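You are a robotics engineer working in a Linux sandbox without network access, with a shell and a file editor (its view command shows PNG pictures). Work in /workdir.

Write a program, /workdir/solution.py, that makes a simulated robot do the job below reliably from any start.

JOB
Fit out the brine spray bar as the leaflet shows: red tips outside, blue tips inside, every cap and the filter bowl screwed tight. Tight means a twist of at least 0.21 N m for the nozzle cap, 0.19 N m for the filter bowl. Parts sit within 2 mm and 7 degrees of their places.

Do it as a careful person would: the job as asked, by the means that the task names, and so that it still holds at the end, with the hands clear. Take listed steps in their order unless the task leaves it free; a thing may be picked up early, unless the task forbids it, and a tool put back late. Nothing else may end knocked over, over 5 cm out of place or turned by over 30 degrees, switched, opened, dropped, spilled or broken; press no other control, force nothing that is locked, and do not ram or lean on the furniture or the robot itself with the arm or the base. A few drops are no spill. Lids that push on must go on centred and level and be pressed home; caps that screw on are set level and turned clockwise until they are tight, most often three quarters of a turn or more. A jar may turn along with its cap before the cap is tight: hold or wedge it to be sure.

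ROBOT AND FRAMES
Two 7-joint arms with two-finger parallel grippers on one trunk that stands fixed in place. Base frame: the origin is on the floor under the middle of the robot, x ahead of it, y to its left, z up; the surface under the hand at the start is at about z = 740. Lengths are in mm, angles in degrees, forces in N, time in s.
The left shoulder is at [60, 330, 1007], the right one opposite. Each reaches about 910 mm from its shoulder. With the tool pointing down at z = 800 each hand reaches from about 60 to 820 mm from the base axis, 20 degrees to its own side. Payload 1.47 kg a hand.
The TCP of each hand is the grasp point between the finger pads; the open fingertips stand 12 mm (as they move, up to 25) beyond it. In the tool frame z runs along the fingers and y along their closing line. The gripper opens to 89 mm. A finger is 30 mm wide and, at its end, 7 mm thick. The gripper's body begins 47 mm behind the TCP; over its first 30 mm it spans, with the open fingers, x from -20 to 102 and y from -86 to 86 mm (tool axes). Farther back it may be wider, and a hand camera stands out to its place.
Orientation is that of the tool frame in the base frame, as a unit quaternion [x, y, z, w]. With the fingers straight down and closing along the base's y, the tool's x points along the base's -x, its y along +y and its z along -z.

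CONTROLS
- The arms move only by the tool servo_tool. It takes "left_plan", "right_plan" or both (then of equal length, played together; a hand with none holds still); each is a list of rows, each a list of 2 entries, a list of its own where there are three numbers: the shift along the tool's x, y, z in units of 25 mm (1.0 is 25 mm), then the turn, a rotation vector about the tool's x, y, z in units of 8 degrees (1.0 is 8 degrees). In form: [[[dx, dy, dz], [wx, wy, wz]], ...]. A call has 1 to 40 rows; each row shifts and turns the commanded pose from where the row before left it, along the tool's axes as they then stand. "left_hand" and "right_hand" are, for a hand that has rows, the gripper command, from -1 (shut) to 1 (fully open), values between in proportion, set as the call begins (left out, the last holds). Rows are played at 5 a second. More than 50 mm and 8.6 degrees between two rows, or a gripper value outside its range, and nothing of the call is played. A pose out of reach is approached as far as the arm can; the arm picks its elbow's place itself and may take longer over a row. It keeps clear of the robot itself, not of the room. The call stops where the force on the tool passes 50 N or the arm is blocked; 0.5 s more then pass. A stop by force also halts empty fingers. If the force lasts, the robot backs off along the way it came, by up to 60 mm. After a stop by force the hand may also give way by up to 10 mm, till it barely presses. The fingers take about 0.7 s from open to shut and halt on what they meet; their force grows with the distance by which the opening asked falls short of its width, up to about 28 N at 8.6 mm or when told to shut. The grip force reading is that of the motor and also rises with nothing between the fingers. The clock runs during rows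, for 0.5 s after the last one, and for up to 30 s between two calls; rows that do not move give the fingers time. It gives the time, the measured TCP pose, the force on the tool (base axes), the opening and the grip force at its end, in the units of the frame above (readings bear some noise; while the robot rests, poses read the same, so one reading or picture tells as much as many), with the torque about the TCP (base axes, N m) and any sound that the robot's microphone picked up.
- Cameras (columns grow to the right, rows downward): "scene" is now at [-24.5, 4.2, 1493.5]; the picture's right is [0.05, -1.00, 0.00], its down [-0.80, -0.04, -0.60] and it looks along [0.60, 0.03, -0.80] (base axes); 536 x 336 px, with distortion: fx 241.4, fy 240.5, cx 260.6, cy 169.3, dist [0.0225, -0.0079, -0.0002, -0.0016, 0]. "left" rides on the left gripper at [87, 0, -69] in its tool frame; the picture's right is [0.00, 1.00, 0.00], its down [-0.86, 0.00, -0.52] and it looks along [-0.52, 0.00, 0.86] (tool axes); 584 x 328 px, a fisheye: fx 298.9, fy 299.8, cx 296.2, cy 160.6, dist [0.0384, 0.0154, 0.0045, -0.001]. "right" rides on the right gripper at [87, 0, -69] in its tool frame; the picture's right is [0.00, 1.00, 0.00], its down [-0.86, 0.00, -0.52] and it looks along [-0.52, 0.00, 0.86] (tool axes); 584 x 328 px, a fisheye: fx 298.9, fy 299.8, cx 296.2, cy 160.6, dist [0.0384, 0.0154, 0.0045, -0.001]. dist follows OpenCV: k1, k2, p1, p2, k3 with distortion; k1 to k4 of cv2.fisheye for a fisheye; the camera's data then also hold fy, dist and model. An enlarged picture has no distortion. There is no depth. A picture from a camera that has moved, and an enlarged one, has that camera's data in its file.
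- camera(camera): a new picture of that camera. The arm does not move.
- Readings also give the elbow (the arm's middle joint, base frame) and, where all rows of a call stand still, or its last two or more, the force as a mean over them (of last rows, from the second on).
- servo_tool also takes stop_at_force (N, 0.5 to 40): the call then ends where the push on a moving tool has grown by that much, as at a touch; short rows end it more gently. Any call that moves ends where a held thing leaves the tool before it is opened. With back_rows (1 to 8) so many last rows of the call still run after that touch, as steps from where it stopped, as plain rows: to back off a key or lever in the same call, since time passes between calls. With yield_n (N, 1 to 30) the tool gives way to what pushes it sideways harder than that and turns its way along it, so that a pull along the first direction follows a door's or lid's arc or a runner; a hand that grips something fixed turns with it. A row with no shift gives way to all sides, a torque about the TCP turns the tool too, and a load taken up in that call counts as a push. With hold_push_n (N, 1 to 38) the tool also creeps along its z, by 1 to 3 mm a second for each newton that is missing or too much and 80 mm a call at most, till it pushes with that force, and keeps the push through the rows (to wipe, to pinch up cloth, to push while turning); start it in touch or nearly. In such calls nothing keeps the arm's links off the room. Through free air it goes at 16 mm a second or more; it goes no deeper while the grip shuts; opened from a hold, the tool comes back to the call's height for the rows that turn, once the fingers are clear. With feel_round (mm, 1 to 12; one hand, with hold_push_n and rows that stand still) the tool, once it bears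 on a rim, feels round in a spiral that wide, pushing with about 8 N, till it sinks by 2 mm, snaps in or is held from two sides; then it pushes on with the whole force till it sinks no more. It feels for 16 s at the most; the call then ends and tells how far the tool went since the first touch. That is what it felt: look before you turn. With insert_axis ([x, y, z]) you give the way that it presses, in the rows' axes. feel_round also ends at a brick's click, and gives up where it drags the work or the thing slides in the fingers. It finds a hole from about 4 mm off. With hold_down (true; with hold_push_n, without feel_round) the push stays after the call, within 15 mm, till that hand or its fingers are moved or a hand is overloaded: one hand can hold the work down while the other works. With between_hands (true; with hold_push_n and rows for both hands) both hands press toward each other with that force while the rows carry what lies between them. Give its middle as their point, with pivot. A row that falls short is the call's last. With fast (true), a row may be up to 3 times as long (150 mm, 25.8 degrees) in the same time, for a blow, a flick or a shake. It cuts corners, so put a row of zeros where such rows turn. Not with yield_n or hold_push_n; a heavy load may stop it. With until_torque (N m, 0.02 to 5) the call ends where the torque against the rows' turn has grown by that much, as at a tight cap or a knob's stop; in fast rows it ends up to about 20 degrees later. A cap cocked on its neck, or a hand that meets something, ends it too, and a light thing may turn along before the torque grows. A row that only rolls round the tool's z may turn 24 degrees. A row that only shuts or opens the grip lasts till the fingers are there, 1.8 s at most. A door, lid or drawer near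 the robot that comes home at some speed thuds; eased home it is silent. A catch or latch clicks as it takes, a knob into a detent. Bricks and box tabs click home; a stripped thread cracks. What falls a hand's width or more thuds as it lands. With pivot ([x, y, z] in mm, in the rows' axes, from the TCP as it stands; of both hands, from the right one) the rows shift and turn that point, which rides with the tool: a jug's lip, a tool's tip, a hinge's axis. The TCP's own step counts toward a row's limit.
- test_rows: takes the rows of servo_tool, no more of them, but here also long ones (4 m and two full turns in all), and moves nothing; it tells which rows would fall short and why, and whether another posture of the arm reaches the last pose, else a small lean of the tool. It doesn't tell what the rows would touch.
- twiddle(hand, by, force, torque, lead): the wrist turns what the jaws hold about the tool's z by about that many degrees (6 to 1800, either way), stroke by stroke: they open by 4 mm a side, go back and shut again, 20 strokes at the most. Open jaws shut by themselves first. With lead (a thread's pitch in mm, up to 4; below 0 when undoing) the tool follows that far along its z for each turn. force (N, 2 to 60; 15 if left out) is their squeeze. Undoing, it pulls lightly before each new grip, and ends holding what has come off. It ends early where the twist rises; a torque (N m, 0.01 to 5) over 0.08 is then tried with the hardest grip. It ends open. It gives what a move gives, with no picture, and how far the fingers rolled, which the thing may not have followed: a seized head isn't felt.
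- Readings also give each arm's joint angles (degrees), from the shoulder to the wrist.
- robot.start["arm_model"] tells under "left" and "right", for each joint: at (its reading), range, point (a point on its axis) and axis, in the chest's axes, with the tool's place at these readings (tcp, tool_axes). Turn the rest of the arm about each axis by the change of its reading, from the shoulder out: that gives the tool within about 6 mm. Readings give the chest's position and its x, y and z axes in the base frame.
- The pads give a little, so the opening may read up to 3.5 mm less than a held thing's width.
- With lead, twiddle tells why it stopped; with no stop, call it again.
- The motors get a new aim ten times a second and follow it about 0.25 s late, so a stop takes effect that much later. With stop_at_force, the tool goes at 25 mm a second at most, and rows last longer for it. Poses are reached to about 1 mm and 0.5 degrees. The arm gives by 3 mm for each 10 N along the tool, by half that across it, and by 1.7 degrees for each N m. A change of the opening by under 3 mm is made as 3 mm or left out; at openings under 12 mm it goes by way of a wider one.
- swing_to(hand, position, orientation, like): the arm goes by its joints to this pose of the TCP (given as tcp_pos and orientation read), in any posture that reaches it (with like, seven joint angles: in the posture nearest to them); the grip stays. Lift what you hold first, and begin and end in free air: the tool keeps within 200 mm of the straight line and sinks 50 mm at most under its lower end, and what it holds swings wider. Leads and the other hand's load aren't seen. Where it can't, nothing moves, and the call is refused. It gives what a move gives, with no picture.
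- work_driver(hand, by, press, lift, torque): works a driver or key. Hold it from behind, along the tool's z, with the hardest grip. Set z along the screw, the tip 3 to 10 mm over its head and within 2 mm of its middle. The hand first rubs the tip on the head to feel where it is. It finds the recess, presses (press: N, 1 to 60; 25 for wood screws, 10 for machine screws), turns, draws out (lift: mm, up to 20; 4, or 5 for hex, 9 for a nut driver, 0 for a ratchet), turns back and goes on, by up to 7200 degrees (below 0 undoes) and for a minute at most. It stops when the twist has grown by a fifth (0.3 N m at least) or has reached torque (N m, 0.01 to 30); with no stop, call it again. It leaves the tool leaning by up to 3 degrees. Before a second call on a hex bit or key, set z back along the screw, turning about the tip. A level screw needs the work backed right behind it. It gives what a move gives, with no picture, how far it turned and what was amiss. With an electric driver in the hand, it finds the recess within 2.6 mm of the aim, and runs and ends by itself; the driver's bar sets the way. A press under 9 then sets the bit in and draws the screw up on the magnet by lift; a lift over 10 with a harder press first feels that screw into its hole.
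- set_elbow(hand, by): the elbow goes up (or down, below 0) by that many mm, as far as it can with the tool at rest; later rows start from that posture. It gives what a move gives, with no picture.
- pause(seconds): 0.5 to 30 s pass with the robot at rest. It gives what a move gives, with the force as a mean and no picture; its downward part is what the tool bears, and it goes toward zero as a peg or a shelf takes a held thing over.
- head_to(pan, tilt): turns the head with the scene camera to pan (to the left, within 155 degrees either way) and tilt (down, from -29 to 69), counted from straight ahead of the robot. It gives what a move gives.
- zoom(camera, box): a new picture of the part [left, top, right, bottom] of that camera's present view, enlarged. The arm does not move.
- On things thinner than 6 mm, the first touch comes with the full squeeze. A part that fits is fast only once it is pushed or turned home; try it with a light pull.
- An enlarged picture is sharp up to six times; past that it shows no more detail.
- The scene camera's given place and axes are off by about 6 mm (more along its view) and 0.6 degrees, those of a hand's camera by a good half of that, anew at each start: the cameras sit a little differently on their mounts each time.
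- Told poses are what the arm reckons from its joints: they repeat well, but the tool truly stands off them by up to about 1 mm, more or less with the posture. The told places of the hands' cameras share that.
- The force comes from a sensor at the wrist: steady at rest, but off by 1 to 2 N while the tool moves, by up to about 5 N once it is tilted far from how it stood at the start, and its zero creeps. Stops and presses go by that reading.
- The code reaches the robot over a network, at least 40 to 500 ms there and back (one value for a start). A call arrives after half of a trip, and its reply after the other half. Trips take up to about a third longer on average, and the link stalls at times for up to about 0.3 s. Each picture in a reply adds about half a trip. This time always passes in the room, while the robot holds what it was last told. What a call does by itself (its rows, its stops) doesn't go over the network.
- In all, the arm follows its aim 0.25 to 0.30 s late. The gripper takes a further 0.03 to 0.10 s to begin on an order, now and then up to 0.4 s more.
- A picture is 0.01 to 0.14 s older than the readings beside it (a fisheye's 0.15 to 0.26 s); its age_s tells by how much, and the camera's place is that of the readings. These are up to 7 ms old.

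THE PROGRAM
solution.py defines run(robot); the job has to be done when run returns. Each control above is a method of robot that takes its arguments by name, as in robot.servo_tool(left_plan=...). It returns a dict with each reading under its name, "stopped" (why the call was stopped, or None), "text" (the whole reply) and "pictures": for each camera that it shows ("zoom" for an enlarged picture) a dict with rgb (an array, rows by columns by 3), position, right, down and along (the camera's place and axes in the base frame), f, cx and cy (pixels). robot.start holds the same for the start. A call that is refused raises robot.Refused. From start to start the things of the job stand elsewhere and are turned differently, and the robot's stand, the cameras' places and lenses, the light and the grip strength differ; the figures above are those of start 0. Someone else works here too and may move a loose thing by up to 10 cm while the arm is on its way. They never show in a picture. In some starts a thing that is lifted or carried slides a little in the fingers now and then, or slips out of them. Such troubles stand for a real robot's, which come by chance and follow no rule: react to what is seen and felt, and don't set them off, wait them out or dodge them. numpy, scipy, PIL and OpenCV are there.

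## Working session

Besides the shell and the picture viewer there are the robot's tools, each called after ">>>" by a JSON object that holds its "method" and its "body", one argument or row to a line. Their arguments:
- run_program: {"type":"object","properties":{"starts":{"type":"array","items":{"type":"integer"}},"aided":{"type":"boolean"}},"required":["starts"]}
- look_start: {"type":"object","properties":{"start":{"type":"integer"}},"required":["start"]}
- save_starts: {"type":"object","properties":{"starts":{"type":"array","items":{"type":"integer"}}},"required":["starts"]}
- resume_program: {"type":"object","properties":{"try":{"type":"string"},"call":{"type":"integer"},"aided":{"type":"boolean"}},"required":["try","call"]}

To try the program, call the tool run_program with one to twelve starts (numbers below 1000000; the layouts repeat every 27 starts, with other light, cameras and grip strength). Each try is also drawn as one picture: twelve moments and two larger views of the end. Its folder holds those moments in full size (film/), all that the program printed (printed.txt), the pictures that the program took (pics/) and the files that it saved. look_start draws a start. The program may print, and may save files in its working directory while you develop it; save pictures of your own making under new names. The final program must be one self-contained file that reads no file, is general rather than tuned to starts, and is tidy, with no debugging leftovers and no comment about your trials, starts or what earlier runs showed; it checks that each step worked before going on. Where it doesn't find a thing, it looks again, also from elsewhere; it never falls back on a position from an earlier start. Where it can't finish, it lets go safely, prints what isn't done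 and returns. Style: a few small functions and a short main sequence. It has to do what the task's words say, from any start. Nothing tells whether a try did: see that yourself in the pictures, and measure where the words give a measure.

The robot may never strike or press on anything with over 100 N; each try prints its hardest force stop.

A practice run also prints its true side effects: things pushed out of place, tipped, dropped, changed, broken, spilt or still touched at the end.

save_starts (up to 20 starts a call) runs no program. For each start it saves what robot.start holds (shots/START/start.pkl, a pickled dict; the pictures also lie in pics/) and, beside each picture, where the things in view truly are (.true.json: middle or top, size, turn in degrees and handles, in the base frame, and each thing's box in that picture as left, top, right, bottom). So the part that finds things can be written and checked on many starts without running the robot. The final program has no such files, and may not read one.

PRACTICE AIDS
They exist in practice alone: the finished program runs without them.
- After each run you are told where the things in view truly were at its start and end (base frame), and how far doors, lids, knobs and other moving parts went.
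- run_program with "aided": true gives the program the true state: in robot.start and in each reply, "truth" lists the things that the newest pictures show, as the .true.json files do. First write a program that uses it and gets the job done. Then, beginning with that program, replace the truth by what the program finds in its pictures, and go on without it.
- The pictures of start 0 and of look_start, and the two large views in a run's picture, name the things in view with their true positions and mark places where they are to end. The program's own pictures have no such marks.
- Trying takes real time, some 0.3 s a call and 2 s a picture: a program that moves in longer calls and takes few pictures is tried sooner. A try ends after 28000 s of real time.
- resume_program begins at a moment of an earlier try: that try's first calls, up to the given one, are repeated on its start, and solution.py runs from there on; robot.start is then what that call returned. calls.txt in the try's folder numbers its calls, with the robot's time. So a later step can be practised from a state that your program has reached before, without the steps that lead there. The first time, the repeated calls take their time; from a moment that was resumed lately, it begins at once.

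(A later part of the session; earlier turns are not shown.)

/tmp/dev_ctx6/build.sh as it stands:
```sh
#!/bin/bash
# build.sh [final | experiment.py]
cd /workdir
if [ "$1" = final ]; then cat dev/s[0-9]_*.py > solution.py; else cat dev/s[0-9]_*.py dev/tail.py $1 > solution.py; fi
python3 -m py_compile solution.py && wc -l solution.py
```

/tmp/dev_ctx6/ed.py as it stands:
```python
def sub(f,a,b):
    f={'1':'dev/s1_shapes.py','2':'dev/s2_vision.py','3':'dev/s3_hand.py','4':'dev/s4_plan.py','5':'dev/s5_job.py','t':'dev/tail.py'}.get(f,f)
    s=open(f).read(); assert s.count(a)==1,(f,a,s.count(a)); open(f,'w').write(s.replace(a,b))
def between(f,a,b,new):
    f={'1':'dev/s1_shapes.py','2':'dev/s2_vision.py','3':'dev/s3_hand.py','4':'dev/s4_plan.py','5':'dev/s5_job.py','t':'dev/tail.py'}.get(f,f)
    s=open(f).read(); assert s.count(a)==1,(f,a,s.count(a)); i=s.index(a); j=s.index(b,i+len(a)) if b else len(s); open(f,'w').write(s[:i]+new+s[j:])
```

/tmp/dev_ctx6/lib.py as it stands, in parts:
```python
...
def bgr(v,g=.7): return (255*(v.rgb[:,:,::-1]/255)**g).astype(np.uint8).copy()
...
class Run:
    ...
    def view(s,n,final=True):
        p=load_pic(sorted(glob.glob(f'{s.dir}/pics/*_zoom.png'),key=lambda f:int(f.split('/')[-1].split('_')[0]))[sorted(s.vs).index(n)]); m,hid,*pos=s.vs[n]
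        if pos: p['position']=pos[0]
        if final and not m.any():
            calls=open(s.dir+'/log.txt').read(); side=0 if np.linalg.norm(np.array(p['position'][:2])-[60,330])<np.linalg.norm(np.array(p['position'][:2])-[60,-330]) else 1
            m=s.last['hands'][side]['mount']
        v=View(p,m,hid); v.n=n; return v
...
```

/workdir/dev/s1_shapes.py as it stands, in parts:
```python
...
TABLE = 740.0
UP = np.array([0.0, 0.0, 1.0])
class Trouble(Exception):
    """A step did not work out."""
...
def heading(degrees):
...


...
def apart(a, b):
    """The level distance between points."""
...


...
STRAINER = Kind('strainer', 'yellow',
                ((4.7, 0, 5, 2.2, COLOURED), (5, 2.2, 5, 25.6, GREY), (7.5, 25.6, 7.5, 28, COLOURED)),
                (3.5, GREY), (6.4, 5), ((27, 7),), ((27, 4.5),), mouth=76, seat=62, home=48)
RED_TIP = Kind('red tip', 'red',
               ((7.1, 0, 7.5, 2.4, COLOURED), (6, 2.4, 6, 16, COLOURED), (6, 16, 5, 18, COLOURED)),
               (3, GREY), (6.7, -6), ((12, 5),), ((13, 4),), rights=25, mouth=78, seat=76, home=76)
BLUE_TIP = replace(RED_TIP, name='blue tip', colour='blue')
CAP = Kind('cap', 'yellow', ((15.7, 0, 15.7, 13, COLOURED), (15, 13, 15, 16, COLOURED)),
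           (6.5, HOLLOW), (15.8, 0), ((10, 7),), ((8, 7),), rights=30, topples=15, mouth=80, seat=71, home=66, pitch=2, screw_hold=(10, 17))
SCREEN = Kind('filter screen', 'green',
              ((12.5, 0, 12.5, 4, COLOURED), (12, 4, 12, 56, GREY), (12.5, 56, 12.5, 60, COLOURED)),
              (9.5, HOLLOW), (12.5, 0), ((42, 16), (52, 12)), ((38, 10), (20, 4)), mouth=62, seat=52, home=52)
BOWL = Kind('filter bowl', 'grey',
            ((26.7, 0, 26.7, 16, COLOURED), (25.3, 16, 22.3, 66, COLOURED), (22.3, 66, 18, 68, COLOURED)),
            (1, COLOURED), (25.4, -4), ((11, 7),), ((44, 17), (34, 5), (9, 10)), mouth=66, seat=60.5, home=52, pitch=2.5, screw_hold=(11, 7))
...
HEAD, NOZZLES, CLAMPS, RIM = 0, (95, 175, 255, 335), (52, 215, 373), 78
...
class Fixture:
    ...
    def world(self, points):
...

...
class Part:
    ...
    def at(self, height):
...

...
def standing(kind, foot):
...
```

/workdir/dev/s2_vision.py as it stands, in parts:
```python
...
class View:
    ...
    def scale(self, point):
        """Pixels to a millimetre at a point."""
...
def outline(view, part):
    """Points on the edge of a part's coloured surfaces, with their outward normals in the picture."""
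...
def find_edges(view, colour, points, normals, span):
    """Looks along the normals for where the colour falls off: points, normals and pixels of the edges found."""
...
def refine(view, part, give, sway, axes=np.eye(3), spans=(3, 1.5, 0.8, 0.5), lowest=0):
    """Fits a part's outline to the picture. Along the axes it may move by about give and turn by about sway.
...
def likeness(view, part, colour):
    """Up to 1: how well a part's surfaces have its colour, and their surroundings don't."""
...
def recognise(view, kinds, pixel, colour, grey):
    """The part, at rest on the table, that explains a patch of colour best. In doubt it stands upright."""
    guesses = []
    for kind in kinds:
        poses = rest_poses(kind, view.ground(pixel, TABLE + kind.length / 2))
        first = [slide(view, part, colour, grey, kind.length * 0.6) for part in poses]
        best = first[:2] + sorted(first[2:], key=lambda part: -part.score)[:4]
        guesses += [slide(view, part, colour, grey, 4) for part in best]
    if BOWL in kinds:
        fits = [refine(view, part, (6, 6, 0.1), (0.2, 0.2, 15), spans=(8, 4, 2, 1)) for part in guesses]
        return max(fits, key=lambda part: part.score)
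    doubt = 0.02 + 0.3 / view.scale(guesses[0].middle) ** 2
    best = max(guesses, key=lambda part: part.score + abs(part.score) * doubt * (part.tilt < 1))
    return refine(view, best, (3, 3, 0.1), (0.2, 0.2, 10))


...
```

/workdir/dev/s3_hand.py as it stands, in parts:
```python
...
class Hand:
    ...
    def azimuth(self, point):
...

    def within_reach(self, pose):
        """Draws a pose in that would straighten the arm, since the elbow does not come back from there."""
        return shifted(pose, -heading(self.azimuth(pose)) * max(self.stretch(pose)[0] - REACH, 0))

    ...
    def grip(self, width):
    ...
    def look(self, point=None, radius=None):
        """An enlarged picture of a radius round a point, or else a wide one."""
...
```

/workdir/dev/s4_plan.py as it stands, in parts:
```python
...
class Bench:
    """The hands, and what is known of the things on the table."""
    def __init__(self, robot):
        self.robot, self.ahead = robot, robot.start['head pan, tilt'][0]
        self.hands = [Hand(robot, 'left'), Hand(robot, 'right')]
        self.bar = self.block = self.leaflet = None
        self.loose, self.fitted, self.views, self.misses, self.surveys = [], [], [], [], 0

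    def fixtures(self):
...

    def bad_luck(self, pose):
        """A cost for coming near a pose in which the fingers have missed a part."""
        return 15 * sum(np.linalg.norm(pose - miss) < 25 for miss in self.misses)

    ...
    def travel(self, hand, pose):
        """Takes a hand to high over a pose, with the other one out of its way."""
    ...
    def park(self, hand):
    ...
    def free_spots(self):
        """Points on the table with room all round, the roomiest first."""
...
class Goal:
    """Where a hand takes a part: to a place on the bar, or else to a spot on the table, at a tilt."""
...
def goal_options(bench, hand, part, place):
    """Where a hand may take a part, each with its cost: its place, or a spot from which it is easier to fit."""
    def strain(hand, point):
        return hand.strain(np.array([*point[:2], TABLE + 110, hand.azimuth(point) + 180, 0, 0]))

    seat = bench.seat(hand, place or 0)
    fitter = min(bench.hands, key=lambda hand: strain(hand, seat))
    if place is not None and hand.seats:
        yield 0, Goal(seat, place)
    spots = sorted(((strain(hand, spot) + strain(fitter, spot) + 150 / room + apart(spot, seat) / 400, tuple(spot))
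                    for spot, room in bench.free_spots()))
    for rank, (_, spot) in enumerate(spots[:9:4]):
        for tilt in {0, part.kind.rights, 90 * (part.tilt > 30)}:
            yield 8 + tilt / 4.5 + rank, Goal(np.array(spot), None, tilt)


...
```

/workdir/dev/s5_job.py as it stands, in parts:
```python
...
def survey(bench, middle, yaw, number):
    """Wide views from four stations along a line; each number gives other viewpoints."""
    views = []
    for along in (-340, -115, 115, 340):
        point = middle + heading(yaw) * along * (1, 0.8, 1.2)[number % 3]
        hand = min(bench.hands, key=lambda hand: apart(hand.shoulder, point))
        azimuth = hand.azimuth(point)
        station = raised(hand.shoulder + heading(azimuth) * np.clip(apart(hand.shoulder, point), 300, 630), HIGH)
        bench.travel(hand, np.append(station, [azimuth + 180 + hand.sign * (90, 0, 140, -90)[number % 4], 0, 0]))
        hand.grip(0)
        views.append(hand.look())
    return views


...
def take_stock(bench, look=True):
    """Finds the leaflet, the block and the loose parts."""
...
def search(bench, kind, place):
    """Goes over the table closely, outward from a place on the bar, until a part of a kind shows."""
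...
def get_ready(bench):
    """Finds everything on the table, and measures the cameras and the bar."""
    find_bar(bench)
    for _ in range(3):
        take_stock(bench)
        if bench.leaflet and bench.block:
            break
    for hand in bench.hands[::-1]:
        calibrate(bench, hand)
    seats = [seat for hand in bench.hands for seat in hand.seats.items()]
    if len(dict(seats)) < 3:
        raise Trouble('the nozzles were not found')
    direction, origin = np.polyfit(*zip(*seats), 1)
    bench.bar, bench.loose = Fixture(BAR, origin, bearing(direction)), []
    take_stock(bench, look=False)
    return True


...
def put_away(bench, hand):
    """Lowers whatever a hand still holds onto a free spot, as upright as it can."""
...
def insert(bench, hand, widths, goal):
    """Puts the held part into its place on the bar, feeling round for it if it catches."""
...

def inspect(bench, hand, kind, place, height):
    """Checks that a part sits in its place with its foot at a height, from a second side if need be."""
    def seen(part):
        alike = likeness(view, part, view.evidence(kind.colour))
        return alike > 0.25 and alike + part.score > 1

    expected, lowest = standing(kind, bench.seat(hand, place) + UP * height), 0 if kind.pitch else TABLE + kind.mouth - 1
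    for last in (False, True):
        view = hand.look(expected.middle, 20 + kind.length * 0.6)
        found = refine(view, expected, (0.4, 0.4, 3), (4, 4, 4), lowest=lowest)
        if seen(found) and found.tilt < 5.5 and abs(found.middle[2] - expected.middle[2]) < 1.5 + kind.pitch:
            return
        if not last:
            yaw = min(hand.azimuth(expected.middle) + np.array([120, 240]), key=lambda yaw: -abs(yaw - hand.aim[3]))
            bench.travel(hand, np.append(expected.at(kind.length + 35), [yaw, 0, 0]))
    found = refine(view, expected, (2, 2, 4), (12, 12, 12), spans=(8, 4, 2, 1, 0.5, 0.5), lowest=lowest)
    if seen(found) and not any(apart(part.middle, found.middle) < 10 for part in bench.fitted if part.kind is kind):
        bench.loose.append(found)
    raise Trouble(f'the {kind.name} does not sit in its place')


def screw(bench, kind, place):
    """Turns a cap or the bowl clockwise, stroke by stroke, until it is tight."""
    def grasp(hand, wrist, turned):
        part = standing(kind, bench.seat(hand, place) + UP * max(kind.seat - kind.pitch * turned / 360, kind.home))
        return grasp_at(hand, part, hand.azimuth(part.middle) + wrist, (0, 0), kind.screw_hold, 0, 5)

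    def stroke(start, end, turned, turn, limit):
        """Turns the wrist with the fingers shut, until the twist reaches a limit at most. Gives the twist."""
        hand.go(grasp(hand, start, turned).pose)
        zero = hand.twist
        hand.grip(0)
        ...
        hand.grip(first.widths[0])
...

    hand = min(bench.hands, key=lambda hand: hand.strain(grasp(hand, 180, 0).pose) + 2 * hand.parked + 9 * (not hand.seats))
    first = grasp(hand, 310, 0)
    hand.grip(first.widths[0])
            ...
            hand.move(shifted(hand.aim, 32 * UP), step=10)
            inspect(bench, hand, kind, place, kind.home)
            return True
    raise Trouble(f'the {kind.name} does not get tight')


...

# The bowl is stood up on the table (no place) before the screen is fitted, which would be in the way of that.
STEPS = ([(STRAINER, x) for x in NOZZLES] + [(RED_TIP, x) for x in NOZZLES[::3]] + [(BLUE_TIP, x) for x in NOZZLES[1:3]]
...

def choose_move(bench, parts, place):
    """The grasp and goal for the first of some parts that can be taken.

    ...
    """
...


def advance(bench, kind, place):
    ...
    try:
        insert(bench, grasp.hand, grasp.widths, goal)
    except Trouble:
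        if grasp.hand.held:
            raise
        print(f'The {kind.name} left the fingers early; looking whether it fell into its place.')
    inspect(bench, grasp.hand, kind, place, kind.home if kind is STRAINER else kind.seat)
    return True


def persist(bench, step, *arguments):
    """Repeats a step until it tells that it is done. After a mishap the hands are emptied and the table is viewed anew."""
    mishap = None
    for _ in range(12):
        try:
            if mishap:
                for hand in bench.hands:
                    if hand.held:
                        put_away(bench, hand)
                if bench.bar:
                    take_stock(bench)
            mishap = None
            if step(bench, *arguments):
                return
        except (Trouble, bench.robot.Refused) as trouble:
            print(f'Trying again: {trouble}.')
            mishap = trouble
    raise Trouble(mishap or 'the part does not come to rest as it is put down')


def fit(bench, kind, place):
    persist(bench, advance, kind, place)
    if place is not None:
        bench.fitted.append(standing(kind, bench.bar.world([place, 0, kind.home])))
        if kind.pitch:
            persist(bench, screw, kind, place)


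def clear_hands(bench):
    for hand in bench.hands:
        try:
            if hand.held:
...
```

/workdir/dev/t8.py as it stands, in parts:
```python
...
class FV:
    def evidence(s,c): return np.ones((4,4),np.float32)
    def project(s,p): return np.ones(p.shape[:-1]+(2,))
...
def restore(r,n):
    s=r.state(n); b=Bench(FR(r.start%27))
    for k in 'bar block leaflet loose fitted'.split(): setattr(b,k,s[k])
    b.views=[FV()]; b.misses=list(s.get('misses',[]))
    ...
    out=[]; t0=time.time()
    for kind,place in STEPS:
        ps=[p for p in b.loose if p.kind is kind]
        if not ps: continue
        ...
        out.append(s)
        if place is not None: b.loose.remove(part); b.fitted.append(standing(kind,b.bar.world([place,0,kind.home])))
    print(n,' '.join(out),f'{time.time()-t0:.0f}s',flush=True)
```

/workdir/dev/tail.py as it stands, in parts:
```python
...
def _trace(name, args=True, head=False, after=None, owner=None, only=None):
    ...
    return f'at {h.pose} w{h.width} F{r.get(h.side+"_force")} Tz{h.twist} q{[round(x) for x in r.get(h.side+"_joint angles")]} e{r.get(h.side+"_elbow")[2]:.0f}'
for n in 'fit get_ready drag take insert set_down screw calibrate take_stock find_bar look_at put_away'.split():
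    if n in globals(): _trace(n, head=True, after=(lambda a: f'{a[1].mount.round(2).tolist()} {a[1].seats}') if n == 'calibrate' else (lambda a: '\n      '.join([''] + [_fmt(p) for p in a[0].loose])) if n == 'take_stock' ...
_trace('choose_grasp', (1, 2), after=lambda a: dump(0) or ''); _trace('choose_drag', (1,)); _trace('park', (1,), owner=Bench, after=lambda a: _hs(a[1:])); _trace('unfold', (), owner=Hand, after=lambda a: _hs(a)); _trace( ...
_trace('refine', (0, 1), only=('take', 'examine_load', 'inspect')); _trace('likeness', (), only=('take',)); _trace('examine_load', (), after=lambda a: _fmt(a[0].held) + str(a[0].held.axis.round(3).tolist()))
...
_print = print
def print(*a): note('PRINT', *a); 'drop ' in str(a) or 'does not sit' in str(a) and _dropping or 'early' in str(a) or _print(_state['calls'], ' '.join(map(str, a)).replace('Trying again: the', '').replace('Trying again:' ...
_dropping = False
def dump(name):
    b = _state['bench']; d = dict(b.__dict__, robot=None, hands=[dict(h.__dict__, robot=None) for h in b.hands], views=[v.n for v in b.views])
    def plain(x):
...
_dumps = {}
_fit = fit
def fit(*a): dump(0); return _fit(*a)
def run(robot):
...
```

```bash
cd /workdir; cat > /tmp/c.py <<'E'
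import sys,re; sys.path.insert(0,'dev')
from t8 import *
res={t:[] for t in (15,14.6,14.3,14)}
for st in (11,15,17,18):
    r=Run(f'030_start{st}'); seen=set()
    for l in open(r.dir+'/log.txt'):
        m=re.search(r'^ *(\d+).*(refine V\d+ <.*> -> )<(cap) \[([^\]]*)\] t0.0 b(\S+) s(\S+)>',l)
        if m and m[1] not in seen:
            n=int(m[1]); seen.add(m[1]); mid=np.array(eval(m[4])); v=r.view(n)
            if mid[2]>752: continue
            for top in res:
                k=replace(CAP,pieces=((15.7,0,15.7,13,1),(15,13,top,16,1)))
                p=refine(v,Part(k,mid,UP),(2,2,.1),(.2,.2,5),spans=(4,2,1,.5)); q=refine(v,p,(1,1,1),(.1,.1,.1),spans=(.8,.5))
                pts,nr,px=find_edges(v,'yellow',*outline(v,q),.8); e=((px-v.project(pts))*nr).sum(1)/v.scale(mid)
                res[top].append((p.score,q.score,np.minimum(abs(e),.5).mean(),np.linalg.norm(p.middle-mid),q.middle[2]-748))
for t,x in res.items(): print(t,len(x),np.mean(x,0).round(3).tolist())
E
OMP_NUM_THREADS=1 python3 /tmp/c.py
```

```text
15 21 [0.844, 0.855, nan, 0.023, 0.194]
14.6 21 [0.816, 0.899, nan, 0.399, 0.56]
14.3 21 [0.704, 0.843, nan, 0.562, 0.777]
14 21 [0.617, 0.741, nan, 0.653, 0.756]/tmp/c.py:15: RuntimeWarning: Mean of empty slice.
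  res[top].append((p.score,q.score,np.minimum(abs(e),.5).mean(),np.linalg.norm(p.middle-mid),q.middle[2]-748))
numpy/_core/_methods.py:144: RuntimeWarning: invalid value encountered in scalar divide
  ret = ret.dtype.type(ret / rcount)
```

```bash
cd /workdir; rm -rf /tmp/dev_ctx8; cp -r dev /tmp/dev_ctx8; python3 - <<'E'
import sys; sys.path.insert(0,'dev')
from ed import *
sub('2', """    return refine(view, best, (3, 3, 0.1), (0.2, 0.2, 10))
""", """    twins = [replace(best, axis=best.axis * [-1, -1, 1])] if best.kind.rights and 30 < best.tilt < 150 else []
    return max((refine(view, part, (3, 3, 0.1), (0.2, 0.2, 10)) for part in [best] + twins), key=lambda fit: fit.score)
""")
sub('3', '''    def within_reach(self, pose):''', '''    def strain_over(self, point):
        return self.strain(np.array([*point[:2], TABLE + 110, self.azimuth(point) + 180, 0, 0]))

    def within_reach(self, pose):''')
sub('4', """        self.loose, self.fitted, self.views, self.misses, self.surveys = [], [], [], [], 0
""", """        self.loose, self.views, self.misses, self.surveys, self.done = [], [], [], 0, set()

    @property
    def fitted(self):
        return [standing(kind, self.bar.world([place, 0, kind.home])) for verb, kind, place in self.done if verb == 'fit']
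""")
sub('4', '''    def bad_luck(self, pose):''', '''    def fitter(self, place):
        """The hand that works best at a place on the bar."""
        seat = self.bar.world([place, 0, 0])
        return min(self.hands, key=lambda hand: hand.strain_over(seat) + 2 * hand.parked + 9 * (not hand.seats))

    def bad_luck(self, pose):''')
between('4', "    def strain(hand, point):", "    for rank, (_, spot)", '''    seat, fitter = bench.seat(hand, place or 0), bench.fitter(place or 0)
    if place is not None and hand.seats:
        yield 0, Goal(seat, place)
    spots = sorted((hand.strain_over(spot) + fitter.strain_over(spot) + 150 / room + apart(spot, seat) / 400, tuple(spot))
                   for spot, room in bench.free_spots())
''')
between('5', "def inspect(bench", "def screw(", '''def inspect(bench, hand, kind, place, *heights):
    """Tells whether a part sits in its place with its foot at one of some heights. One that sits askew is loose."""
    def seen(part):
        alike = likeness(view, part, view.evidence(kind.colour))
        return alike > 0.25 and alike + part.score > 1

    seat, lowest = bench.seat(hand, place), 0 if kind.pitch else TABLE + kind.mouth - 1
    expected = [standing(kind, seat + UP * height) for height in heights]
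    bench.loose = [part for part in bench.loose if not (part.aloft and apart(part.middle, seat) < 20)]
    for again in (False, True):
        if again or apart(hand.aim[:3], seat) > 40:
            yaw = max(hand.azimuth(seat) + np.array([120, 240]), key=lambda yaw: abs(yaw - hand.aim[3]))
            bench.travel(hand, np.append(expected[0].at(kind.length + 35), [yaw, 0, 0]))
        view = hand.look(expected[0].middle, 20 + kind.length * 0.6)
        for part in expected:
            found = refine(view, part, (0.4, 0.4, 3), (4, 4, 4), lowest=lowest)
            if seen(found) and found.tilt < 5.5 and abs(found.middle[2] - part.middle[2]) < 1.5 + kind.pitch:
                return True
    found = refine(view, expected[0], (2, 2, 4), (12, 12, 12), spans=(8, 4, 2, 1, 0.5, 0.5), lowest=lowest)
    if seen(found) and apart(found.middle, seat) < 20:
        bench.loose.append(found)
    return False


''')
sub('5', """    hand = min(bench.hands, key=lambda hand: hand.strain(grasp(hand, 180, 0).pose) + 2 * hand.parked + 9 * (not hand.seats))
""", """    hand = bench.fitter(place)
""")
sub('5', """            inspect(bench, hand, kind, place, kind.home)
            return True
""", """            if inspect(bench, hand, kind, place, kind.home):
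                return True
            break
""")
sub('5', "raise Trouble(f'the {kind.name} does not get tight')", "raise Trouble(f'the {kind.name} is not screwed home')")
between('5', "# The bowl is stood up", "def choose_move", '''# The bowl is stood up before the screen is fitted, which would be in the way of that.
STEPS = ([('fit', STRAINER, x) for x in NOZZLES]
         + [('fit', RED_TIP, x) for x in NOZZLES[::3]]
         + [('fit', BLUE_TIP, x) for x in NOZZLES[1:3]]
         + [(verb, CAP, x) for x in NOZZLES for verb in ('fit', 'tighten')]
         + [('stand up', BOWL, None), ('fit', SCREEN, HEAD), ('fit', BOWL, HEAD), ('tighten', BOWL, HEAD)])


''')
between('5', "    try:\n        insert(", None, '''    insert(bench, grasp.hand, grasp.widths, goal)
    if not inspect(bench, grasp.hand, kind, place, kind.seat if kind.pitch else kind.home):
        raise Trouble(f'the {kind.name} does not sit in its place')
    return True


def work(bench, step):
    verb, kind, place = step
    if (screw if verb == 'tighten' else advance)(bench, kind, place):
        bench.done.add(step)


def withdraw(bench, hand):
    if hand.held:
        put_away(bench, hand)
    if not hand.parked:
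        bench.park(hand)


def recover(bench, step):
    """Empties the hands after a mishap in a step, and looks anew at the uncovered parts on the bar and at the table."""
    for hand in sorted(bench.hands, key=lambda hand: hand.parked):
        withdraw(bench, hand)
    covered = {place for verb, _, place in bench.done if verb == 'tighten'}
    for verb, kind, place in [other for other in STEPS[::-1] if other in bench.done | {step}]:
        if verb == 'fit' and place not in covered:
            hand, heights = bench.fitter(place), (kind.seat, kind.home) if kind.pitch else (kind.home,)
            hand.grip(45)
            sits = inspect(bench, hand, kind, place, *heights)
            (bench.done.add if sits else bench.done.discard)((verb, kind, place))
            if sits or any(part.aloft and apart(part.middle, bench.seat(hand, place)) < 20 for part in bench.loose):
                covered.add(place)
    take_stock(bench)


def attempt(times, action, bench, *arguments):
    """Tells whether an action went without mishap, in so many tries at most."""
    for _ in range(times):
        try:
            action(bench, *arguments)
            return True
        except (Trouble, bench.robot.Refused) as trouble:
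            print(f'Mishap: {trouble}.')
    return False


def run(robot):
    bench, due, tries = Bench(robot), STEPS, Counter()
    able = attempt(4, get_ready, bench)
    while able and due and tries[due[0]] < 16:
        tries[due[0]] += 1
        able = attempt(1, work, bench, due[0]) or attempt(4, recover, bench, due[0])
        due = [step for step in STEPS if step not in bench.done]
    for hand in sorted(bench.hands, key=lambda hand: hand.parked):
        attempt(3, withdraw, bench, hand)
    if due:
        print('Not done:', ', '.join(f'{verb} {kind.name}' for verb, kind, _ in due) + '.')
''')
sub('5', """    take_stock(bench, look=False)
    return True
""", """    take_stock(bench, look=False)
""")
sub('5', "np.clip(apart(hand.shoulder, point), 300, 630)", "np.clip(apart(hand.shoulder, point), 300, 610)")
sub('t', "'fit get_ready", "'work recover get_ready")
sub('t', "_trace('inspect', (1, 2, 3, 4))", "_trace('inspect', (1, 2, 3))")
sub('t', "_fit = fit\ndef fit(*a): dump(0); return _fit(*a)", "_work = work\ndef work(*a): dump(0); return _work(*a)")
sub('t', "dict(b.__dict__, robot=None,", "dict(b.__dict__, robot=None, fitted=b.fitted, done=[(v, k.name, p) for v, k, p in b.done],")
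sub('t', "'drop ' in str(a) or 'does not sit' in str(a) and _dropping or 'early' in str(a) or _print(_state['calls'], ' '.join(map(str, a)).replace('Trying again: the', '').replace('Trying again:', '')[:60])", "'drop ' in str(a) or _print(_state['calls'], ' '.join(map(str, a)).replace('Mishap: the', '').replace('Mishap:', '')[:60])")
sub('dev/t8.py', "    for k in 'bar block leaflet loose fitted'.split(): setattr(b,k,s[k])", "    for k in 'bar block leaflet loose'.split(): setattr(b,k,s[k])\n    b.done={('fit',p.kind,round((p.middle-b.bar.origin)@heading(b.bar.yaw))) for p in s['fitted']}")
sub('dev/t8.py', "for kind,place in STEPS:\n", "for verb,kind,place in STEPS:\n        if verb=='tighten': continue\n")
sub('dev/t8.py', "b.fitted.append(standing(kind,b.bar.world([place,0,kind.home])))", "b.done.add((verb,kind,place))")
E
dev/build.sh; grep -n "STEPS\|fitted" dev/t10.py; W=200 dev/lg 030_start10 100 330 "detect|place_fix|elbow|settle|grip |examine|feel" | head -90
```

```text
1554 solution.py
23:        for kind,place in STEPS[:step+1]:
28:            if (kind,place)!=STEPS[step]: b.fitted.append(standing(kind,b.bar.world([place,0,kind.home])))
 100 206 find_landmark V100 -> <bore of a nozzle [447.19, 43.68, 818.75] t0.0 b-143 s0.87> 
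 103 213 find_landmark V103 -> <bore of a nozzle [452.97, 42.14, 817.04] t0.0 b-33 s0.96> 
 107 218 find_landmark V107 -> <bore of a nozzle [452.45, -37.86, 816.76] t0.0 b-116 s0.86> 
 110 225 find_landmark V110 -> <bore of a nozzle [446.22, -35.3, 817.02] t0.0 b85 s0.90> 
 114 233 find_landmark V114 -> <bore of a nozzle [452.19, -31.73, 816.66] t0.0 b33 s1.00> 
 118 238 find_landmark V118 -> <bore of a nozzle [452.91, -111.48, 816.39] t0.0 b31 s0.84> 
 121 245 find_landmark V121 -> <bore of a nozzle [446.28, -114.96, 817.01] t0.0 b81 s0.90> 
 125 252 find_landmark V125 -> <bore of a nozzle [452.39, -117.05, 818.85] t0.0 b-173 s0.84> 
 125 252 <calibrate -> None [-3.22, -1.26, -1.68, 0.14, 0.12, -0.16] {95: array([450.2, 124.9, 740. ]), 175: array([450.1, 44.8, 740. ]), 255: array([450.1, -35. , 740. ]), 335: array([450.1, -115. , 
 125 252 > take_stock 
 125 252 <take_stock -> None 
 125 252 <get_ready -> True 
 125 252 > fit strainer 95
 126 252 choose_grasp <strainer [431.83, 382.02, 754.0] t0.0 b89 s0.81> 95 -> (G[left [431.8 382. 785.1 260. 0. 0. ] rel252 (27, 15) held[-0. 0. 31.1] c2], Goal[[450.2 124.9] 95 0.0]) 
 127 260 > look_at left [431.8 382. 785.1 260. 0. 0. ] <strainer [431.83, 382.02, 754.0] t0.0 b89 s0.81>
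 129 264 <look_at -> <strainer [431.86, 382.42, 754.0] t0.0 b134 s0.95> 
 130 264 choose_grasp <strainer [431.86, 382.42, 754.0] t0.0 b134 s0.95> 95 -> (G[left [431.9 382.4 785.1 260. 0. 0. ] rel252 (27, 15) held[-0. 0. 31.1] c2], Goal[[450.2 124.9] 95 0.0]) 
 130 264 > take G[left [431.9 382.4 785.1 260. 0. 0. ] rel252 (27, 15) held[-0. 0. 31.1] c2]
 136 276 refine V136 <strainer [431.86, 382.42, 754.0] t0.0 b134 s0.95> -> <strainer [431.57, 382.04, 753.98] t0.1 b97 s0.99> 
 136 276 refine V136 <strainer [431.57, 382.04, 753.98] t0.1 b97 s0.99> -> <strainer [431.53, 381.79, 753.7] t0.1 b98 s0.99> 
 143 285 > insert left (27, 15) Goal[[450.2 124.9] 95 0.0]
 146 289 refine V146 <strainer [451.08, 125.27, 868.48] t0.3 b-146 s0.99> -> <strainer [451.33, 125.03, 868.48] t1.5 b169 s0.97> 
 156 304 refine V156 <strainer [450.23, 124.93, 802.0] t0.0 b0 s0.00> -> <strainer [450.15, 124.97, 802.55] t0.8 b-172 s1.00> 
 156 304 inspect left strainer 95 48 -> None 
 156 304 > fit strainer 175
 157 304 choose_grasp <strainer [521.21, 320.64, 753.99] t0.0 b-20 s0.86> 175 -> (G[left [521.2 320.6 785.1 250. 0. 0. ] rel251 (27, 15) held[-0. -0. 31.1] c2], Goal[[450.1 44.8] 175 0.0]) 
 158 307 > look_at left [521.2 320.6 785.1 250. 0. 0. ] <strainer [521.21, 320.64, 753.99] t0.0 b-20 s0.86>
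 161 310 <look_at -> <strainer [520.86, 321.46, 754.0] t0.0 b94 s0.96> 
 162 310 choose_grasp <strainer [520.86, 321.46, 754.0] t0.0 b94 s0.96> 175 -> (G[left [520.9 321.5 785.1 250. 0. 0. ] rel251 (27, 15) held[-0. 0. 31.1] c2], Goal[[450.1 44.8] 175 0.0]) 
 162 310 > take G[left [520.9 321.5 785.1 250. 0. 0. ] rel251 (27, 15) held[-0. 0. 31.1] c2]
 168 322 refine V168 <strainer [520.86, 321.46, 754.0] t0.0 b94 s0.96> -> <strainer [520.46, 320.69, 754.0] t0.0 b85 s0.99> 
 168 322 refine V168 <strainer [520.46, 320.69, 754.0] t0.0 b85 s0.99> -> <strainer [520.47, 320.73, 754.05] t0.0 b84 s0.99> 
 175 331 > insert left (27, 15) Goal[[450.1 44.8] 175 0.0]
 177 333 DROP <strainer [520.66, 320.95, 794.3] t0.1 b130 s0.99> bar [-101. 71.1]
 179 336 ! insert Trouble('drop strainer')
 179 336 PRINT The strainer left the fingers early; looking whether it fell into its place.
 180 336 refine V180 <strainer [450.1, 44.82, 802.0] t0.0 b0 s0.00> -> <strainer [450.1, 44.82, 802.0] t0.0 b0 s0.00> 
 183 344 refine V183 <strainer [450.1, 44.82, 802.0] t0.0 b0 s0.00> -> <strainer [449.87, 44.9, 806.0] t4.5 b-176 s0.15> 
 183 344 refine V183 <strainer [450.1, 44.82, 802.0] t0.0 b0 s0.00> -> <strainer [448.25, 45.82, 810.6] t21.5 b-22 s0.00> 
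 183 344 ! inspect Trouble('the strainer does not sit in its place')
 183 344 PRINT Trying again: the strainer does not sit in its place.
 183 344 > take_stock 
 197 374 <take_stock -> None 
 200 387 choose_grasp <strainer [538.5, 308.01, 746.4] t85.0 b-38 s0.61> 175 -> (G[left [544. 303.7 768.1 141.6 0. 0. ] rel145 (27, 15) held[-7. 0. 21.7] c30], Goal[[449.6 420. ] None 90]) (2.4s)
 201 389 > look_at left [544. 303.7 768.1 141.6 0. 0. ] <strainer [538.5, 308.01, 746.4] t85.0 b-38 s0.61>
 203 393 <look_at -> <strainer [538.27, 307.81, 746.39] t85.0 b-40 s0.88> 
 204 393 choose_grasp <strainer [538.27, 307.81, 746.39] t85.0 b-40 s0.88> 175 -> (G[left [543.6 303.4 768.1 140.3 0. 0. ] rel143 (27, 15) held[-7. 0. 21.7] c30], Goal[[449.6 420. ] None 90]) (1.9s)
 204 393 > take G[left [543.6 303.4 768.1 140.3 0. 0. ] rel143 (27, 15) held[-7. 0. 21.7] c30]
 210 406 refine V210 <strainer [538.27, 307.81, 746.39] t85.0 b-40 s0.88> -> <strainer [538.19, 307.72, 746.38] t84.9 b-40 s1.00> 
 210 406 refine V210 <strainer [538.19, 307.72, 746.38] t84.9 b-40 s1.00> -> <strainer [537.92, 307.93, 745.97] t84.8 b-40 s1.00> 
 217 415 > set_down left (27, 15) Goal[[449.6 420. ] None 90]
 220 422 refine V220 <strainer [449.99, 420.11, 860.91] t85.1 b90 s1.00> -> <strainer [450.05, 419.77, 860.91] t85.1 b90 s0.95> 
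 224 429 stopped: in row 6 (left hand): the force on the tool changed by as much as w 
 226 432 > look_at left [449.5 427.8 768.3 270. 0. 0. ] <strainer [449.95, 420.87, 746.31] t85.1 b90 s0.95>
 229 435 <look_at -> <strainer [450.15, 421.22, 746.39] t85.0 b90 s0.87> 
 230 435 choose_grasp <strainer [450.15, 421.22, 746.39] t85.0 b90 s0.87> 175 -> (G[left [450.2 447.4 767.3 89.8 0. 64. ] rel73 (27, 15) held[-7.3 0. 32.7] c9], Goal[[450.1 44.8] 175 0.0]) (1.1s)
 231 438 > look_at left [450.2 447.4 767.3 89.8 0. 64. ] <strainer [450.15, 421.22, 746.39] t85.0 b90 s0.87>
 233 445 <look_at -> <strainer [450.59, 422.37, 746.4] t85.0 b90 s0.76> 
 234 445 choose_grasp <strainer [450.59, 422.37, 746.4] t85.0 b90 s0.76> 175 -> (G[left [450.7 448.6 767.3 89.8 0. 64. ] rel73 (27, 15) held[-7.3 0. 32.7] c8], Goal[[450.1 44.8] 175 0.0]) 
 234 445 > take G[left [450.7 448.6 767.3 89.8 0. 64. ] rel73 (27, 15) held[-7.3 0. 32.7] c8]
 240 458 refine V240 <strainer [450.59, 422.37, 746.4] t85.0 b90 s0.76> -> <strainer [450.08, 422.19, 746.39] t85.0 b90 s0.83> 
 240 458 refine V240 <strainer [450.08, 422.19, 746.39] t85.0 b90 s0.83> -> <strainer [450.03, 421.75, 744.66] t85.0 b90 s0.97> 
 247 467 > insert left (27, 15) Goal[[450.1 44.8] 175 0.0]
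 251 474 refine V251 <strainer [449.9, 44.8, 869.33] t0.2 b169 s0.83> -> <strainer [450.07, 44.36, 869.18] t0.7 b170 s0.66> 
 262 490 refine V262 <strainer [450.1, 44.82, 802.0] t0.0 b0 s0.00> -> <strainer [449.77, 44.86, 801.91] t0.6 b154 s0.99> 
 262 490 inspect left strainer 175 48 -> None 
 262 490 > fit strainer 255
 263 490 choose_grasp <strainer [540.6, 260.58, 754.0] t0.0 b119 s0.95> 255 -> (G[left [540.6 260.6 785.1 80. 0. 0. ] rel88 (27, 15) held[0. -0. 31.1] c4], Goal[[450.1 -35. ] 255 0.0]) (4.3s)
 264 496 > look_at left [540.6 260.6 785.1 80. 0. 0. ] <strainer [540.6, 260.58, 754.0] t0.0 b119 s0.95>
 268 502 <look_at -> <strainer [541.19, 260.96, 754.0] t0.0 b-156 s0.94> 
 269 502 choose_grasp <strainer [541.19, 260.96, 754.0] t0.0 b-156 s0.94> 255 -> (G[left [541.2 261. 785.1 80. 0. 0. ] rel88 (27, 15) held[-0. -0. 31.1] c4], Goal[[450.1 -35. ] 255 0.0]) (4.1s)
 269 502 > take G[left [541.2 261. 785.1 80. 0. 0. ] rel88 (27, 15) held[-0. -0. 31.1] c4]
 275 517 refine V275 <strainer [541.19, 260.96, 754.0] t0.0 b-156 s0.94> -> <strainer [541.28, 261.27, 753.98] t0.1 b-91 s0.99> 
 275 517 refine V275 <strainer [541.28, 261.27, 753.98] t0.1 b-91 s0.99> -> <strainer [541.31, 261.48, 753.74] t0.1 b-89 s0.99> 
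 282 525 > insert left (27, 15) Goal[[450.1 -35. ] 255 0.0]
 286 531 refine V286 <strainer [449.61, -34.99, 869.38] t0.2 b94 s0.99> -> <strainer [449.44, -34.81, 869.38] t0.9 b-0 s0.94> 
 296 546 refine V296 <strainer [450.14, -35.01, 802.0] t0.0 b0 s0.00> -> <strainer [449.92, -34.94, 802.67] t1.5 b144 s1.00> 
 296 546 inspect left strainer 255 48 -> None 
 296 546 > fit strainer 335
 299 559 choose_grasp <strainer [527.99, 68.09, 754.0] t0.0 b83 s0.92> 335 -> (G[right [528. 68.1 785.1 250. 0. 0. ] rel210 (27, 15) held[-0. 0. 31.1] c3], Goal[[449.2 -115.1] 335 0.0]) (5.9s)
 300 561 > look_at right [528. 68.1 785.1 250. 0. 0. ] <strainer [527.99, 68.09, 754.0] t0.0 b83 s0.92>
 302 567 <look_at -> <strainer [527.98, 67.8, 754.0] t0.0 b88 s0.88> 
 303 567 choose_grasp <strainer [527.98, 67.8, 754.0] t0.0 b88 s0.88> 335 -> (G[right [528. 67.8 785.1 250. 0. 0. ] rel210 (27, 15) held[-0. 0. 31.1] c3], Goal[[449.2 -115.1] 335 0.0]) (3.0s)
 303 567 > take G[right [528. 67.8 785.1 250. 0. 0. ] rel210 (27, 15) held[-0. 0. 31.1] c3]
 309 581 refine V309 <strainer [527.98, 67.8, 754.0] t0.0 b88 s0.88> -> <strainer [527.79, 67.03, 753.98] t0.1 b39 s0.98> 
 309 581 refine V309 <strainer [527.79, 67.03, 753.98] t0.1 b39 s0.98> -> <strainer [527.71, 66.8, 753.71] t0.1 b33 s0.97> 
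 316 590 > insert right (27, 15) Goal[[449.2 -115.1] 335 0.0]
 319 594 DROP <strainer [493.32, -33.69, 868.78] t0.1 b-110 s0.98> bar [253.7 43.7]
 321 597 ! insert Trouble('drop strainer')
 321 597 PRINT The strainer left the fingers early; looking whether it fell into its place.
```

```bash
cd /workdir; W=230 dev/lg 030_start10 330 620 "place_fix|elbow|settle|grip |examine|feel|detect|take_stock" | head -50; cat runs/030_start10/printed.txt | head -30
```

```text
 350 658 choose_grasp <strainer [475.15, -20.83, 746.4] t85.0 b116 s0.50> 335 -> None (3.9s)
 351 658 choose_grasp <filter screen [526.12, -17.89, 769.99] t0.2 b-113 s0.91> None -> (G[right [526.1 -17.9 791. 130. 0. 0. ] rel96 (37, 24) held[-0. -0. 21.] c8], Goal[[529.6 60. ] None 0]) 
 352 665 > look_at right [526.1 -17.9 791. 130. 0. 0. ] <filter screen [526.12, -17.89, 769.99] t0.2 b-113 s0.91>
 354 668 <look_at -> <filter screen [526.25, -17.51, 769.99] t0.2 b-60 s0.90> 
 355 668 choose_grasp <filter screen [526.25, -17.51, 769.99] t0.2 b-60 s0.90> None -> (G[right [526.3 -17.5 791. 130. 0. 0. ] rel96 (37, 24) held[-0. -0. 21.] c8], Goal[[529.6 60. ] None 0]) 
 355 668 > take G[right [526.3 -17.5 791. 130. 0. 0. ] rel96 (37, 24) held[-0. -0. 21.] c8]
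 361 679 refine V361 <filter screen [526.25, -17.51, 769.99] t0.2 b-60 s0.90> -> <filter screen [525.91, -17.37, 769.97] t0.4 b-58 s0.75> 
 361 679 refine V361 <filter screen [525.91, -17.37, 769.97] t0.4 b-58 s0.75> -> <filter screen [525.85, -17.3, 769.91] t0.4 b-59 s0.81> 
 368 687 > set_down right (37, 24) Goal[[529.6 60. ] None 0]
 370 690 DROP <filter screen [529.48, 60.15, 810.07] t0.5 b-146 s0.75> bar [159.8 79.9]
 372 693 ! set_down Trouble('drop filter screen')
 372 693 PRINT Trying again: drop filter screen.
 390 738 choose_grasp <strainer [473.99, -21.16, 746.4] t85.0 b128 s0.66> 335 -> None (3.4s)
 390 738 choose_drag <strainer [473.99, -21.16, 746.4] t85.0 b128 s0.66> -> (G[left [486. -21.2 774.1 180. 0. 0. ] rel220 (0, 0) heldNone c0], Goal[[496.5 -60.1] None 0.0]) (3.4s)
 391 749 > look_at left [486. -21.2 774.1 180. 0. 0. ] <strainer [473.99, -21.16, 746.4] t85.0 b128 s0.66>
 395 760 <look_at -> <strainer [473.99, -21.16, 746.4] t85.0 b128 s0.66> 
 395 760 choose_grasp <strainer [473.99, -21.16, 746.4] t85.0 b128 s0.66> 335 -> None (3.5s)
 395 760 choose_drag <strainer [473.99, -21.16, 746.4] t85.0 b128 s0.66> -> (G[left [486. -21.2 774.1 180. 0. 0. ] rel220 (0, 0) heldNone c0], Goal[[496.5 -60.1] None 0.0]) (3.1s)
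 395 760 > drag G[left [486. -21.2 774.1 180. 0. 0. ] rel220 (0, 0) heldNone c0] Goal[[496.5 -60.1] None 0.0]
 399 779 stopped: in row 11 (left hand): the force on the tool changed by as much as 
 403 787 > look_at left [508.5 -60.1 774.1 180. 0. 0. ] <strainer [496.49, -60.14, 746.4] t85.0 b128 s0.66>
 406 790 ! look_at Trouble('the strainer is no longer where it was')
 406 790 ! drag Trouble('the strainer is no longer where it was')
 406 790 PRINT Trying again: the strainer is no longer where it was.
 430 839 choose_grasp <strainer [475.55, -21.41, 746.4] t85.0 b118 s0.51> 335 -> None (3.2s)
 433 858 choose_grasp <filter screen [511.01, 31.49, 752.5] t90.0 b16 s0.47> None -> (G[left [512.9 32. 767.5 16.3 0. 0. ] rel50 (37, 24) held[2. 0. 15.] c32], Goal[[549.6 420. ] None 90]) (8.0s)
 434 860 > look_at left [512.9 32. 767.5 16.3 0. 0. ] <filter screen [511.01, 31.49, 752.5] t90.0 b16 s0.47>
 438 872 <look_at -> <filter screen [509.75, 39.49, 752.5] t90.0 b11 s0.79> 
 439 872 choose_grasp <filter screen [509.75, 39.49, 752.5] t90.0 b11 s0.79> None -> (G[left [514.3 40.4 769.7 11.4 0. 20. ] rel44 (37, 24) held[-1.5 -0. 17.8] c31], Goal[[549.6 420. ] None 90]) (7.3s)
 439 872 > take G[left [514.3 40.4 769.7 11.4 0. 20. ] rel44 (37, 24) held[-1.5 -0. 17.8] c31]
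 445 892 refine V445 <filter screen [509.75, 39.49, 752.5] t90.0 b11 s0.79> -> <filter screen [510.73, 40.14, 752.5] t90.1 b9 s0.58> 
 445 892 likeness -> 0.92 
 445 892 refine V445 <filter screen [510.73, 40.14, 752.5] t90.1 b9 s0.58> -> <filter screen [511.52, 40.29, 750.86] t90.1 b9 s0.73> 
 452 900 > set_down left (37, 24) Goal[[549.6 420. ] None 90]
 455 905 refine V455 <filter screen [549.72, 419.86, 877.85] t69.6 b70 s0.58> -> <filter screen [549.52, 419.77, 877.86] t69.6 b70 s0.65> 
 459 912 stopped: in row 7 (left hand): the force on the tool changed by as much as w 
 461 916 > look_at left [549.2 418.7 779.2 70. 0. 0. ] <filter screen [550.38, 419.51, 761.65] t71.2 b70 s0.77>
 464 919 <look_at -> <filter screen [542.84, 418.2, 752.49] t90.0 b72 s0.84> 
 464 919 choose_grasp <strainer [475.55, -21.41, 746.4] t85.0 b118 s0.51> 335 -> None (3.4s)
 464 919 choose_drag <strainer [475.55, -21.41, 746.4] t85.0 b118 s0.51> -> (G[right [492. -35.4 773.1 160. 0. 0. ] rel126 (0, 0) heldNone c0], Goal[[498.1 -60.4] None 0.0]) (4.3s)
 465 929 > look_at right [492. -35.4 773.1 160. 0. 0. ] <strainer [475.55, -21.41, 746.4] t85.0 b118 s0.51>
 469 940 <look_at -> <strainer [473.91, -20.61, 746.4] t85.0 b122 s0.52> 
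 469 940 choose_grasp <strainer [473.91, -20.61, 746.4] t85.0 b122 s0.52> 335 -> None (3.4s)
 469 940 choose_drag <strainer [473.91, -20.61, 746.4] t85.0 b122 s0.52> -> (G[left [491.6 -28. 773.1 10. 0. 0. ] rel50 (0, 0) heldNone c0], Goal[[496.4 -59.6] None 0.0]) (4.3s)
 469 940 > drag G[left [491.6 -28. 773.1 10. 0. 0. ] rel50 (0, 0) heldNone c0] Goal[[496.4 -59.6] None 0.0]
 476 971 stopped: in row 11 (left hand): the force on the tool changed by as much as 
 480 980 > look_at left [514.1 -67. 773.1 10. 0. 0. ] <strainer [496.41, -59.58, 746.4] t85.0 b122 s0.52>
 484 984 ! look_at Trouble('the strainer is no longer where it was')
 484 984 ! drag Trouble('the strainer is no longer where it was')
 484 984 PRINT Trying again: the strainer is no longer where it was.
406  strainer is no longer where it was.
484  strainer is no longer where it was.
512  strainer is no longer where it was.
557  strainer is no longer where it was.
614  no strainer was found.
654  strainer is no longer where it was.
686  strainer is no longer where it was.
715  strainer is no longer where it was.
748  strainer is no longer where it was.
748 Stopped: the strainer is no longer where it was. Not done: s
```

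```bash
cd /workdir; W=250 dev/lg 030_start10 396 406 "place_fix"; W=250 dev/lg 030_start10 470 484 "place_fix|choose"; cat > /tmp/d.py <<'E'
import sys,re; sys.path.insert(0,'dev')
from t8 import *
r=Run(sys.argv[1]); c=np.array(eval(sys.argv[2]),float); rad=float(sys.argv[3]); ims=[]
ns=[int(x) for x in sys.argv[4:]]
for n in ns:
    n=min(r.vs,key=lambda k:abs(k-n)); v=r.view(n); u=v.project(c); h=int(rad*v.scale(c)); im=cv2.resize(cv2.getRectSubPix(bgr(v),(2*h,2*h),tuple(map(float,u))),(300,300),interpolation=cv2.INTER_CUBIC)
    cv2.putText(im,f'{n} sc{v.scale(c):.1f}',(2,12),0,.45,(0,0,255),1); ims.append(im)
ims+= [ims[0]*0]*(-len(ims)%4)
cv2.imwrite('v/a.png',np.vstack([np.hstack(ims[i:i+4]) for i in range(0,len(ims),4)]))
E
rm -f v/a.png; python3 /tmp/d.py 030_start10 "(475,-21,746)" 55 354 395 406 469 484 512 557 654
```

```text
 398 776 feel [486. -21.2 782.6 180. 0. 0. ] -> False at [485.4 -21.5 783.7 179.9 0. -0.1] w0.0 F[0.1, 0.1, 0.1] Tz0.0 q[6.3, 41.9, 35.3] e1235 
 399 779 stopped: in row 11 (left hand): the force on the tool changed by as much as 
 399 779 feel [486. -21.2 772.1 180. 0. 0. ] -> True at [485.6 -21.7 775.8 179.9 0. -0.1] w0.0 F[0.2, 0.1, 0.5] Tz0.01 q[6.4, 40.9, 35.1] e1231 
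 400 780 feel [485.6 -21.7 774.8 179.9 0. -0.1] -> False at [485.7 -21.7 775.7 179.9 0. -0.1] w0.0 F[-0.3, 0.4, 2.2] Tz0.01 q[6.4, 40.9, 35.1] e1231 
 401 784 feel [508.1 -60.7 774.9 179.9 0. -0.1] -> False at [507.9 -60.4 774.3 179.9 0. -0.1] w0.0 F[0.1, 0.4, 0.0] Tz0.0 q[6.4, 45.7, 36.9] e1206 
 403 787 > look_at left [508.5 -60.1 774.1 180. 0. 0. ] <strainer [496.49, -60.14, 746.4] t85.0 b128 s0.66>
 406 790 detect V406 -> (<cap [383.5, -47.49, 748.0] t0.0 b-167 s0.61>, <blue tip [318.94, -79.2, 749.0] t0.0 b12 s0.76>) 
 406 790 ! look_at Trouble('the strainer is no longer where it was')
 406 790 ! drag Trouble('the strainer is no longer where it was')
 406 790 PRINT Trying again: the strainer is no longer where it was.
 406 790 > take_stock 
 474 964 elbow [-37.6, 64.4, -106.2] e1220 -> at [492.8 -27.5 879.8 10.1 0.1 -0. ] w0.0 F[-0.1, 0.1, 0.2] Tz-0.01 q[-31.4, 61.6, -109.9] e1232
 475 968 feel [491.6 -28. 781.6 10. 0. 0. ] -> False at [492.2 -27.6 781.9 10.1 0.1 -0. ] w0.0 F[0.0, 0.1, 0.3] Tz0.0 q[-51.3, 57.7, -98.8] e1172 
 476 971 stopped: in row 11 (left hand): the force on the tool changed by as much as 
 476 971 feel [491.6 -28. 771.1 10. 0. 0. ] -> True at [492.8 -27.2 774.5 10.1 0.1 -0. ] w0.0 F[0.0, 0.2, 0.6] Tz0.0 q[-53.7, 58.3, -97.8] e1163 
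 477 972 feel [492.8 -27.2 773.5 10.1 0.1 -0. ] -> False at [492.9 -27.3 774.5 10.1 0.1 -0. ] w0.0 F[-0.4, 0.5, 2.0] Tz0.0 q[-53.7, 58.2, -97.8] e1163 
 478 976 feel [515.3 -66.2 773.7 10.1 0.1 -0. ] -> False at [514.7 -66. 773.1 10.1 0.1 -0. ] w0.0 F[-0.1, -0.1, 0.2] Tz0.0 q[-61.3, 67.4, -96.2] e1117 
 480 980 > look_at left [514.1 -67. 773.1 10. 0. 0. ] <strainer [496.41, -59.58, 746.4] t85.0 b122 s0.52>
 483 984 elbow [-54.5, 77.5, -99.0] e1156 -> at [514. -67. 878.2 10.1 0.1 -0.1] w45.3 F[-0.1, 0.0, 0.2] Tz0.01 q[-49.3, 74.1, -101.1] e1171
 484 984 detect V484 -> () 
 484 984 ! look_at Trouble('the strainer is no longer where it was')
 484 984 ! drag Trouble('the strainer is no longer where it was')
 484 984 PRINT Trying again: the strainer is no longer where it was.
 484 984 > take_stock 
```

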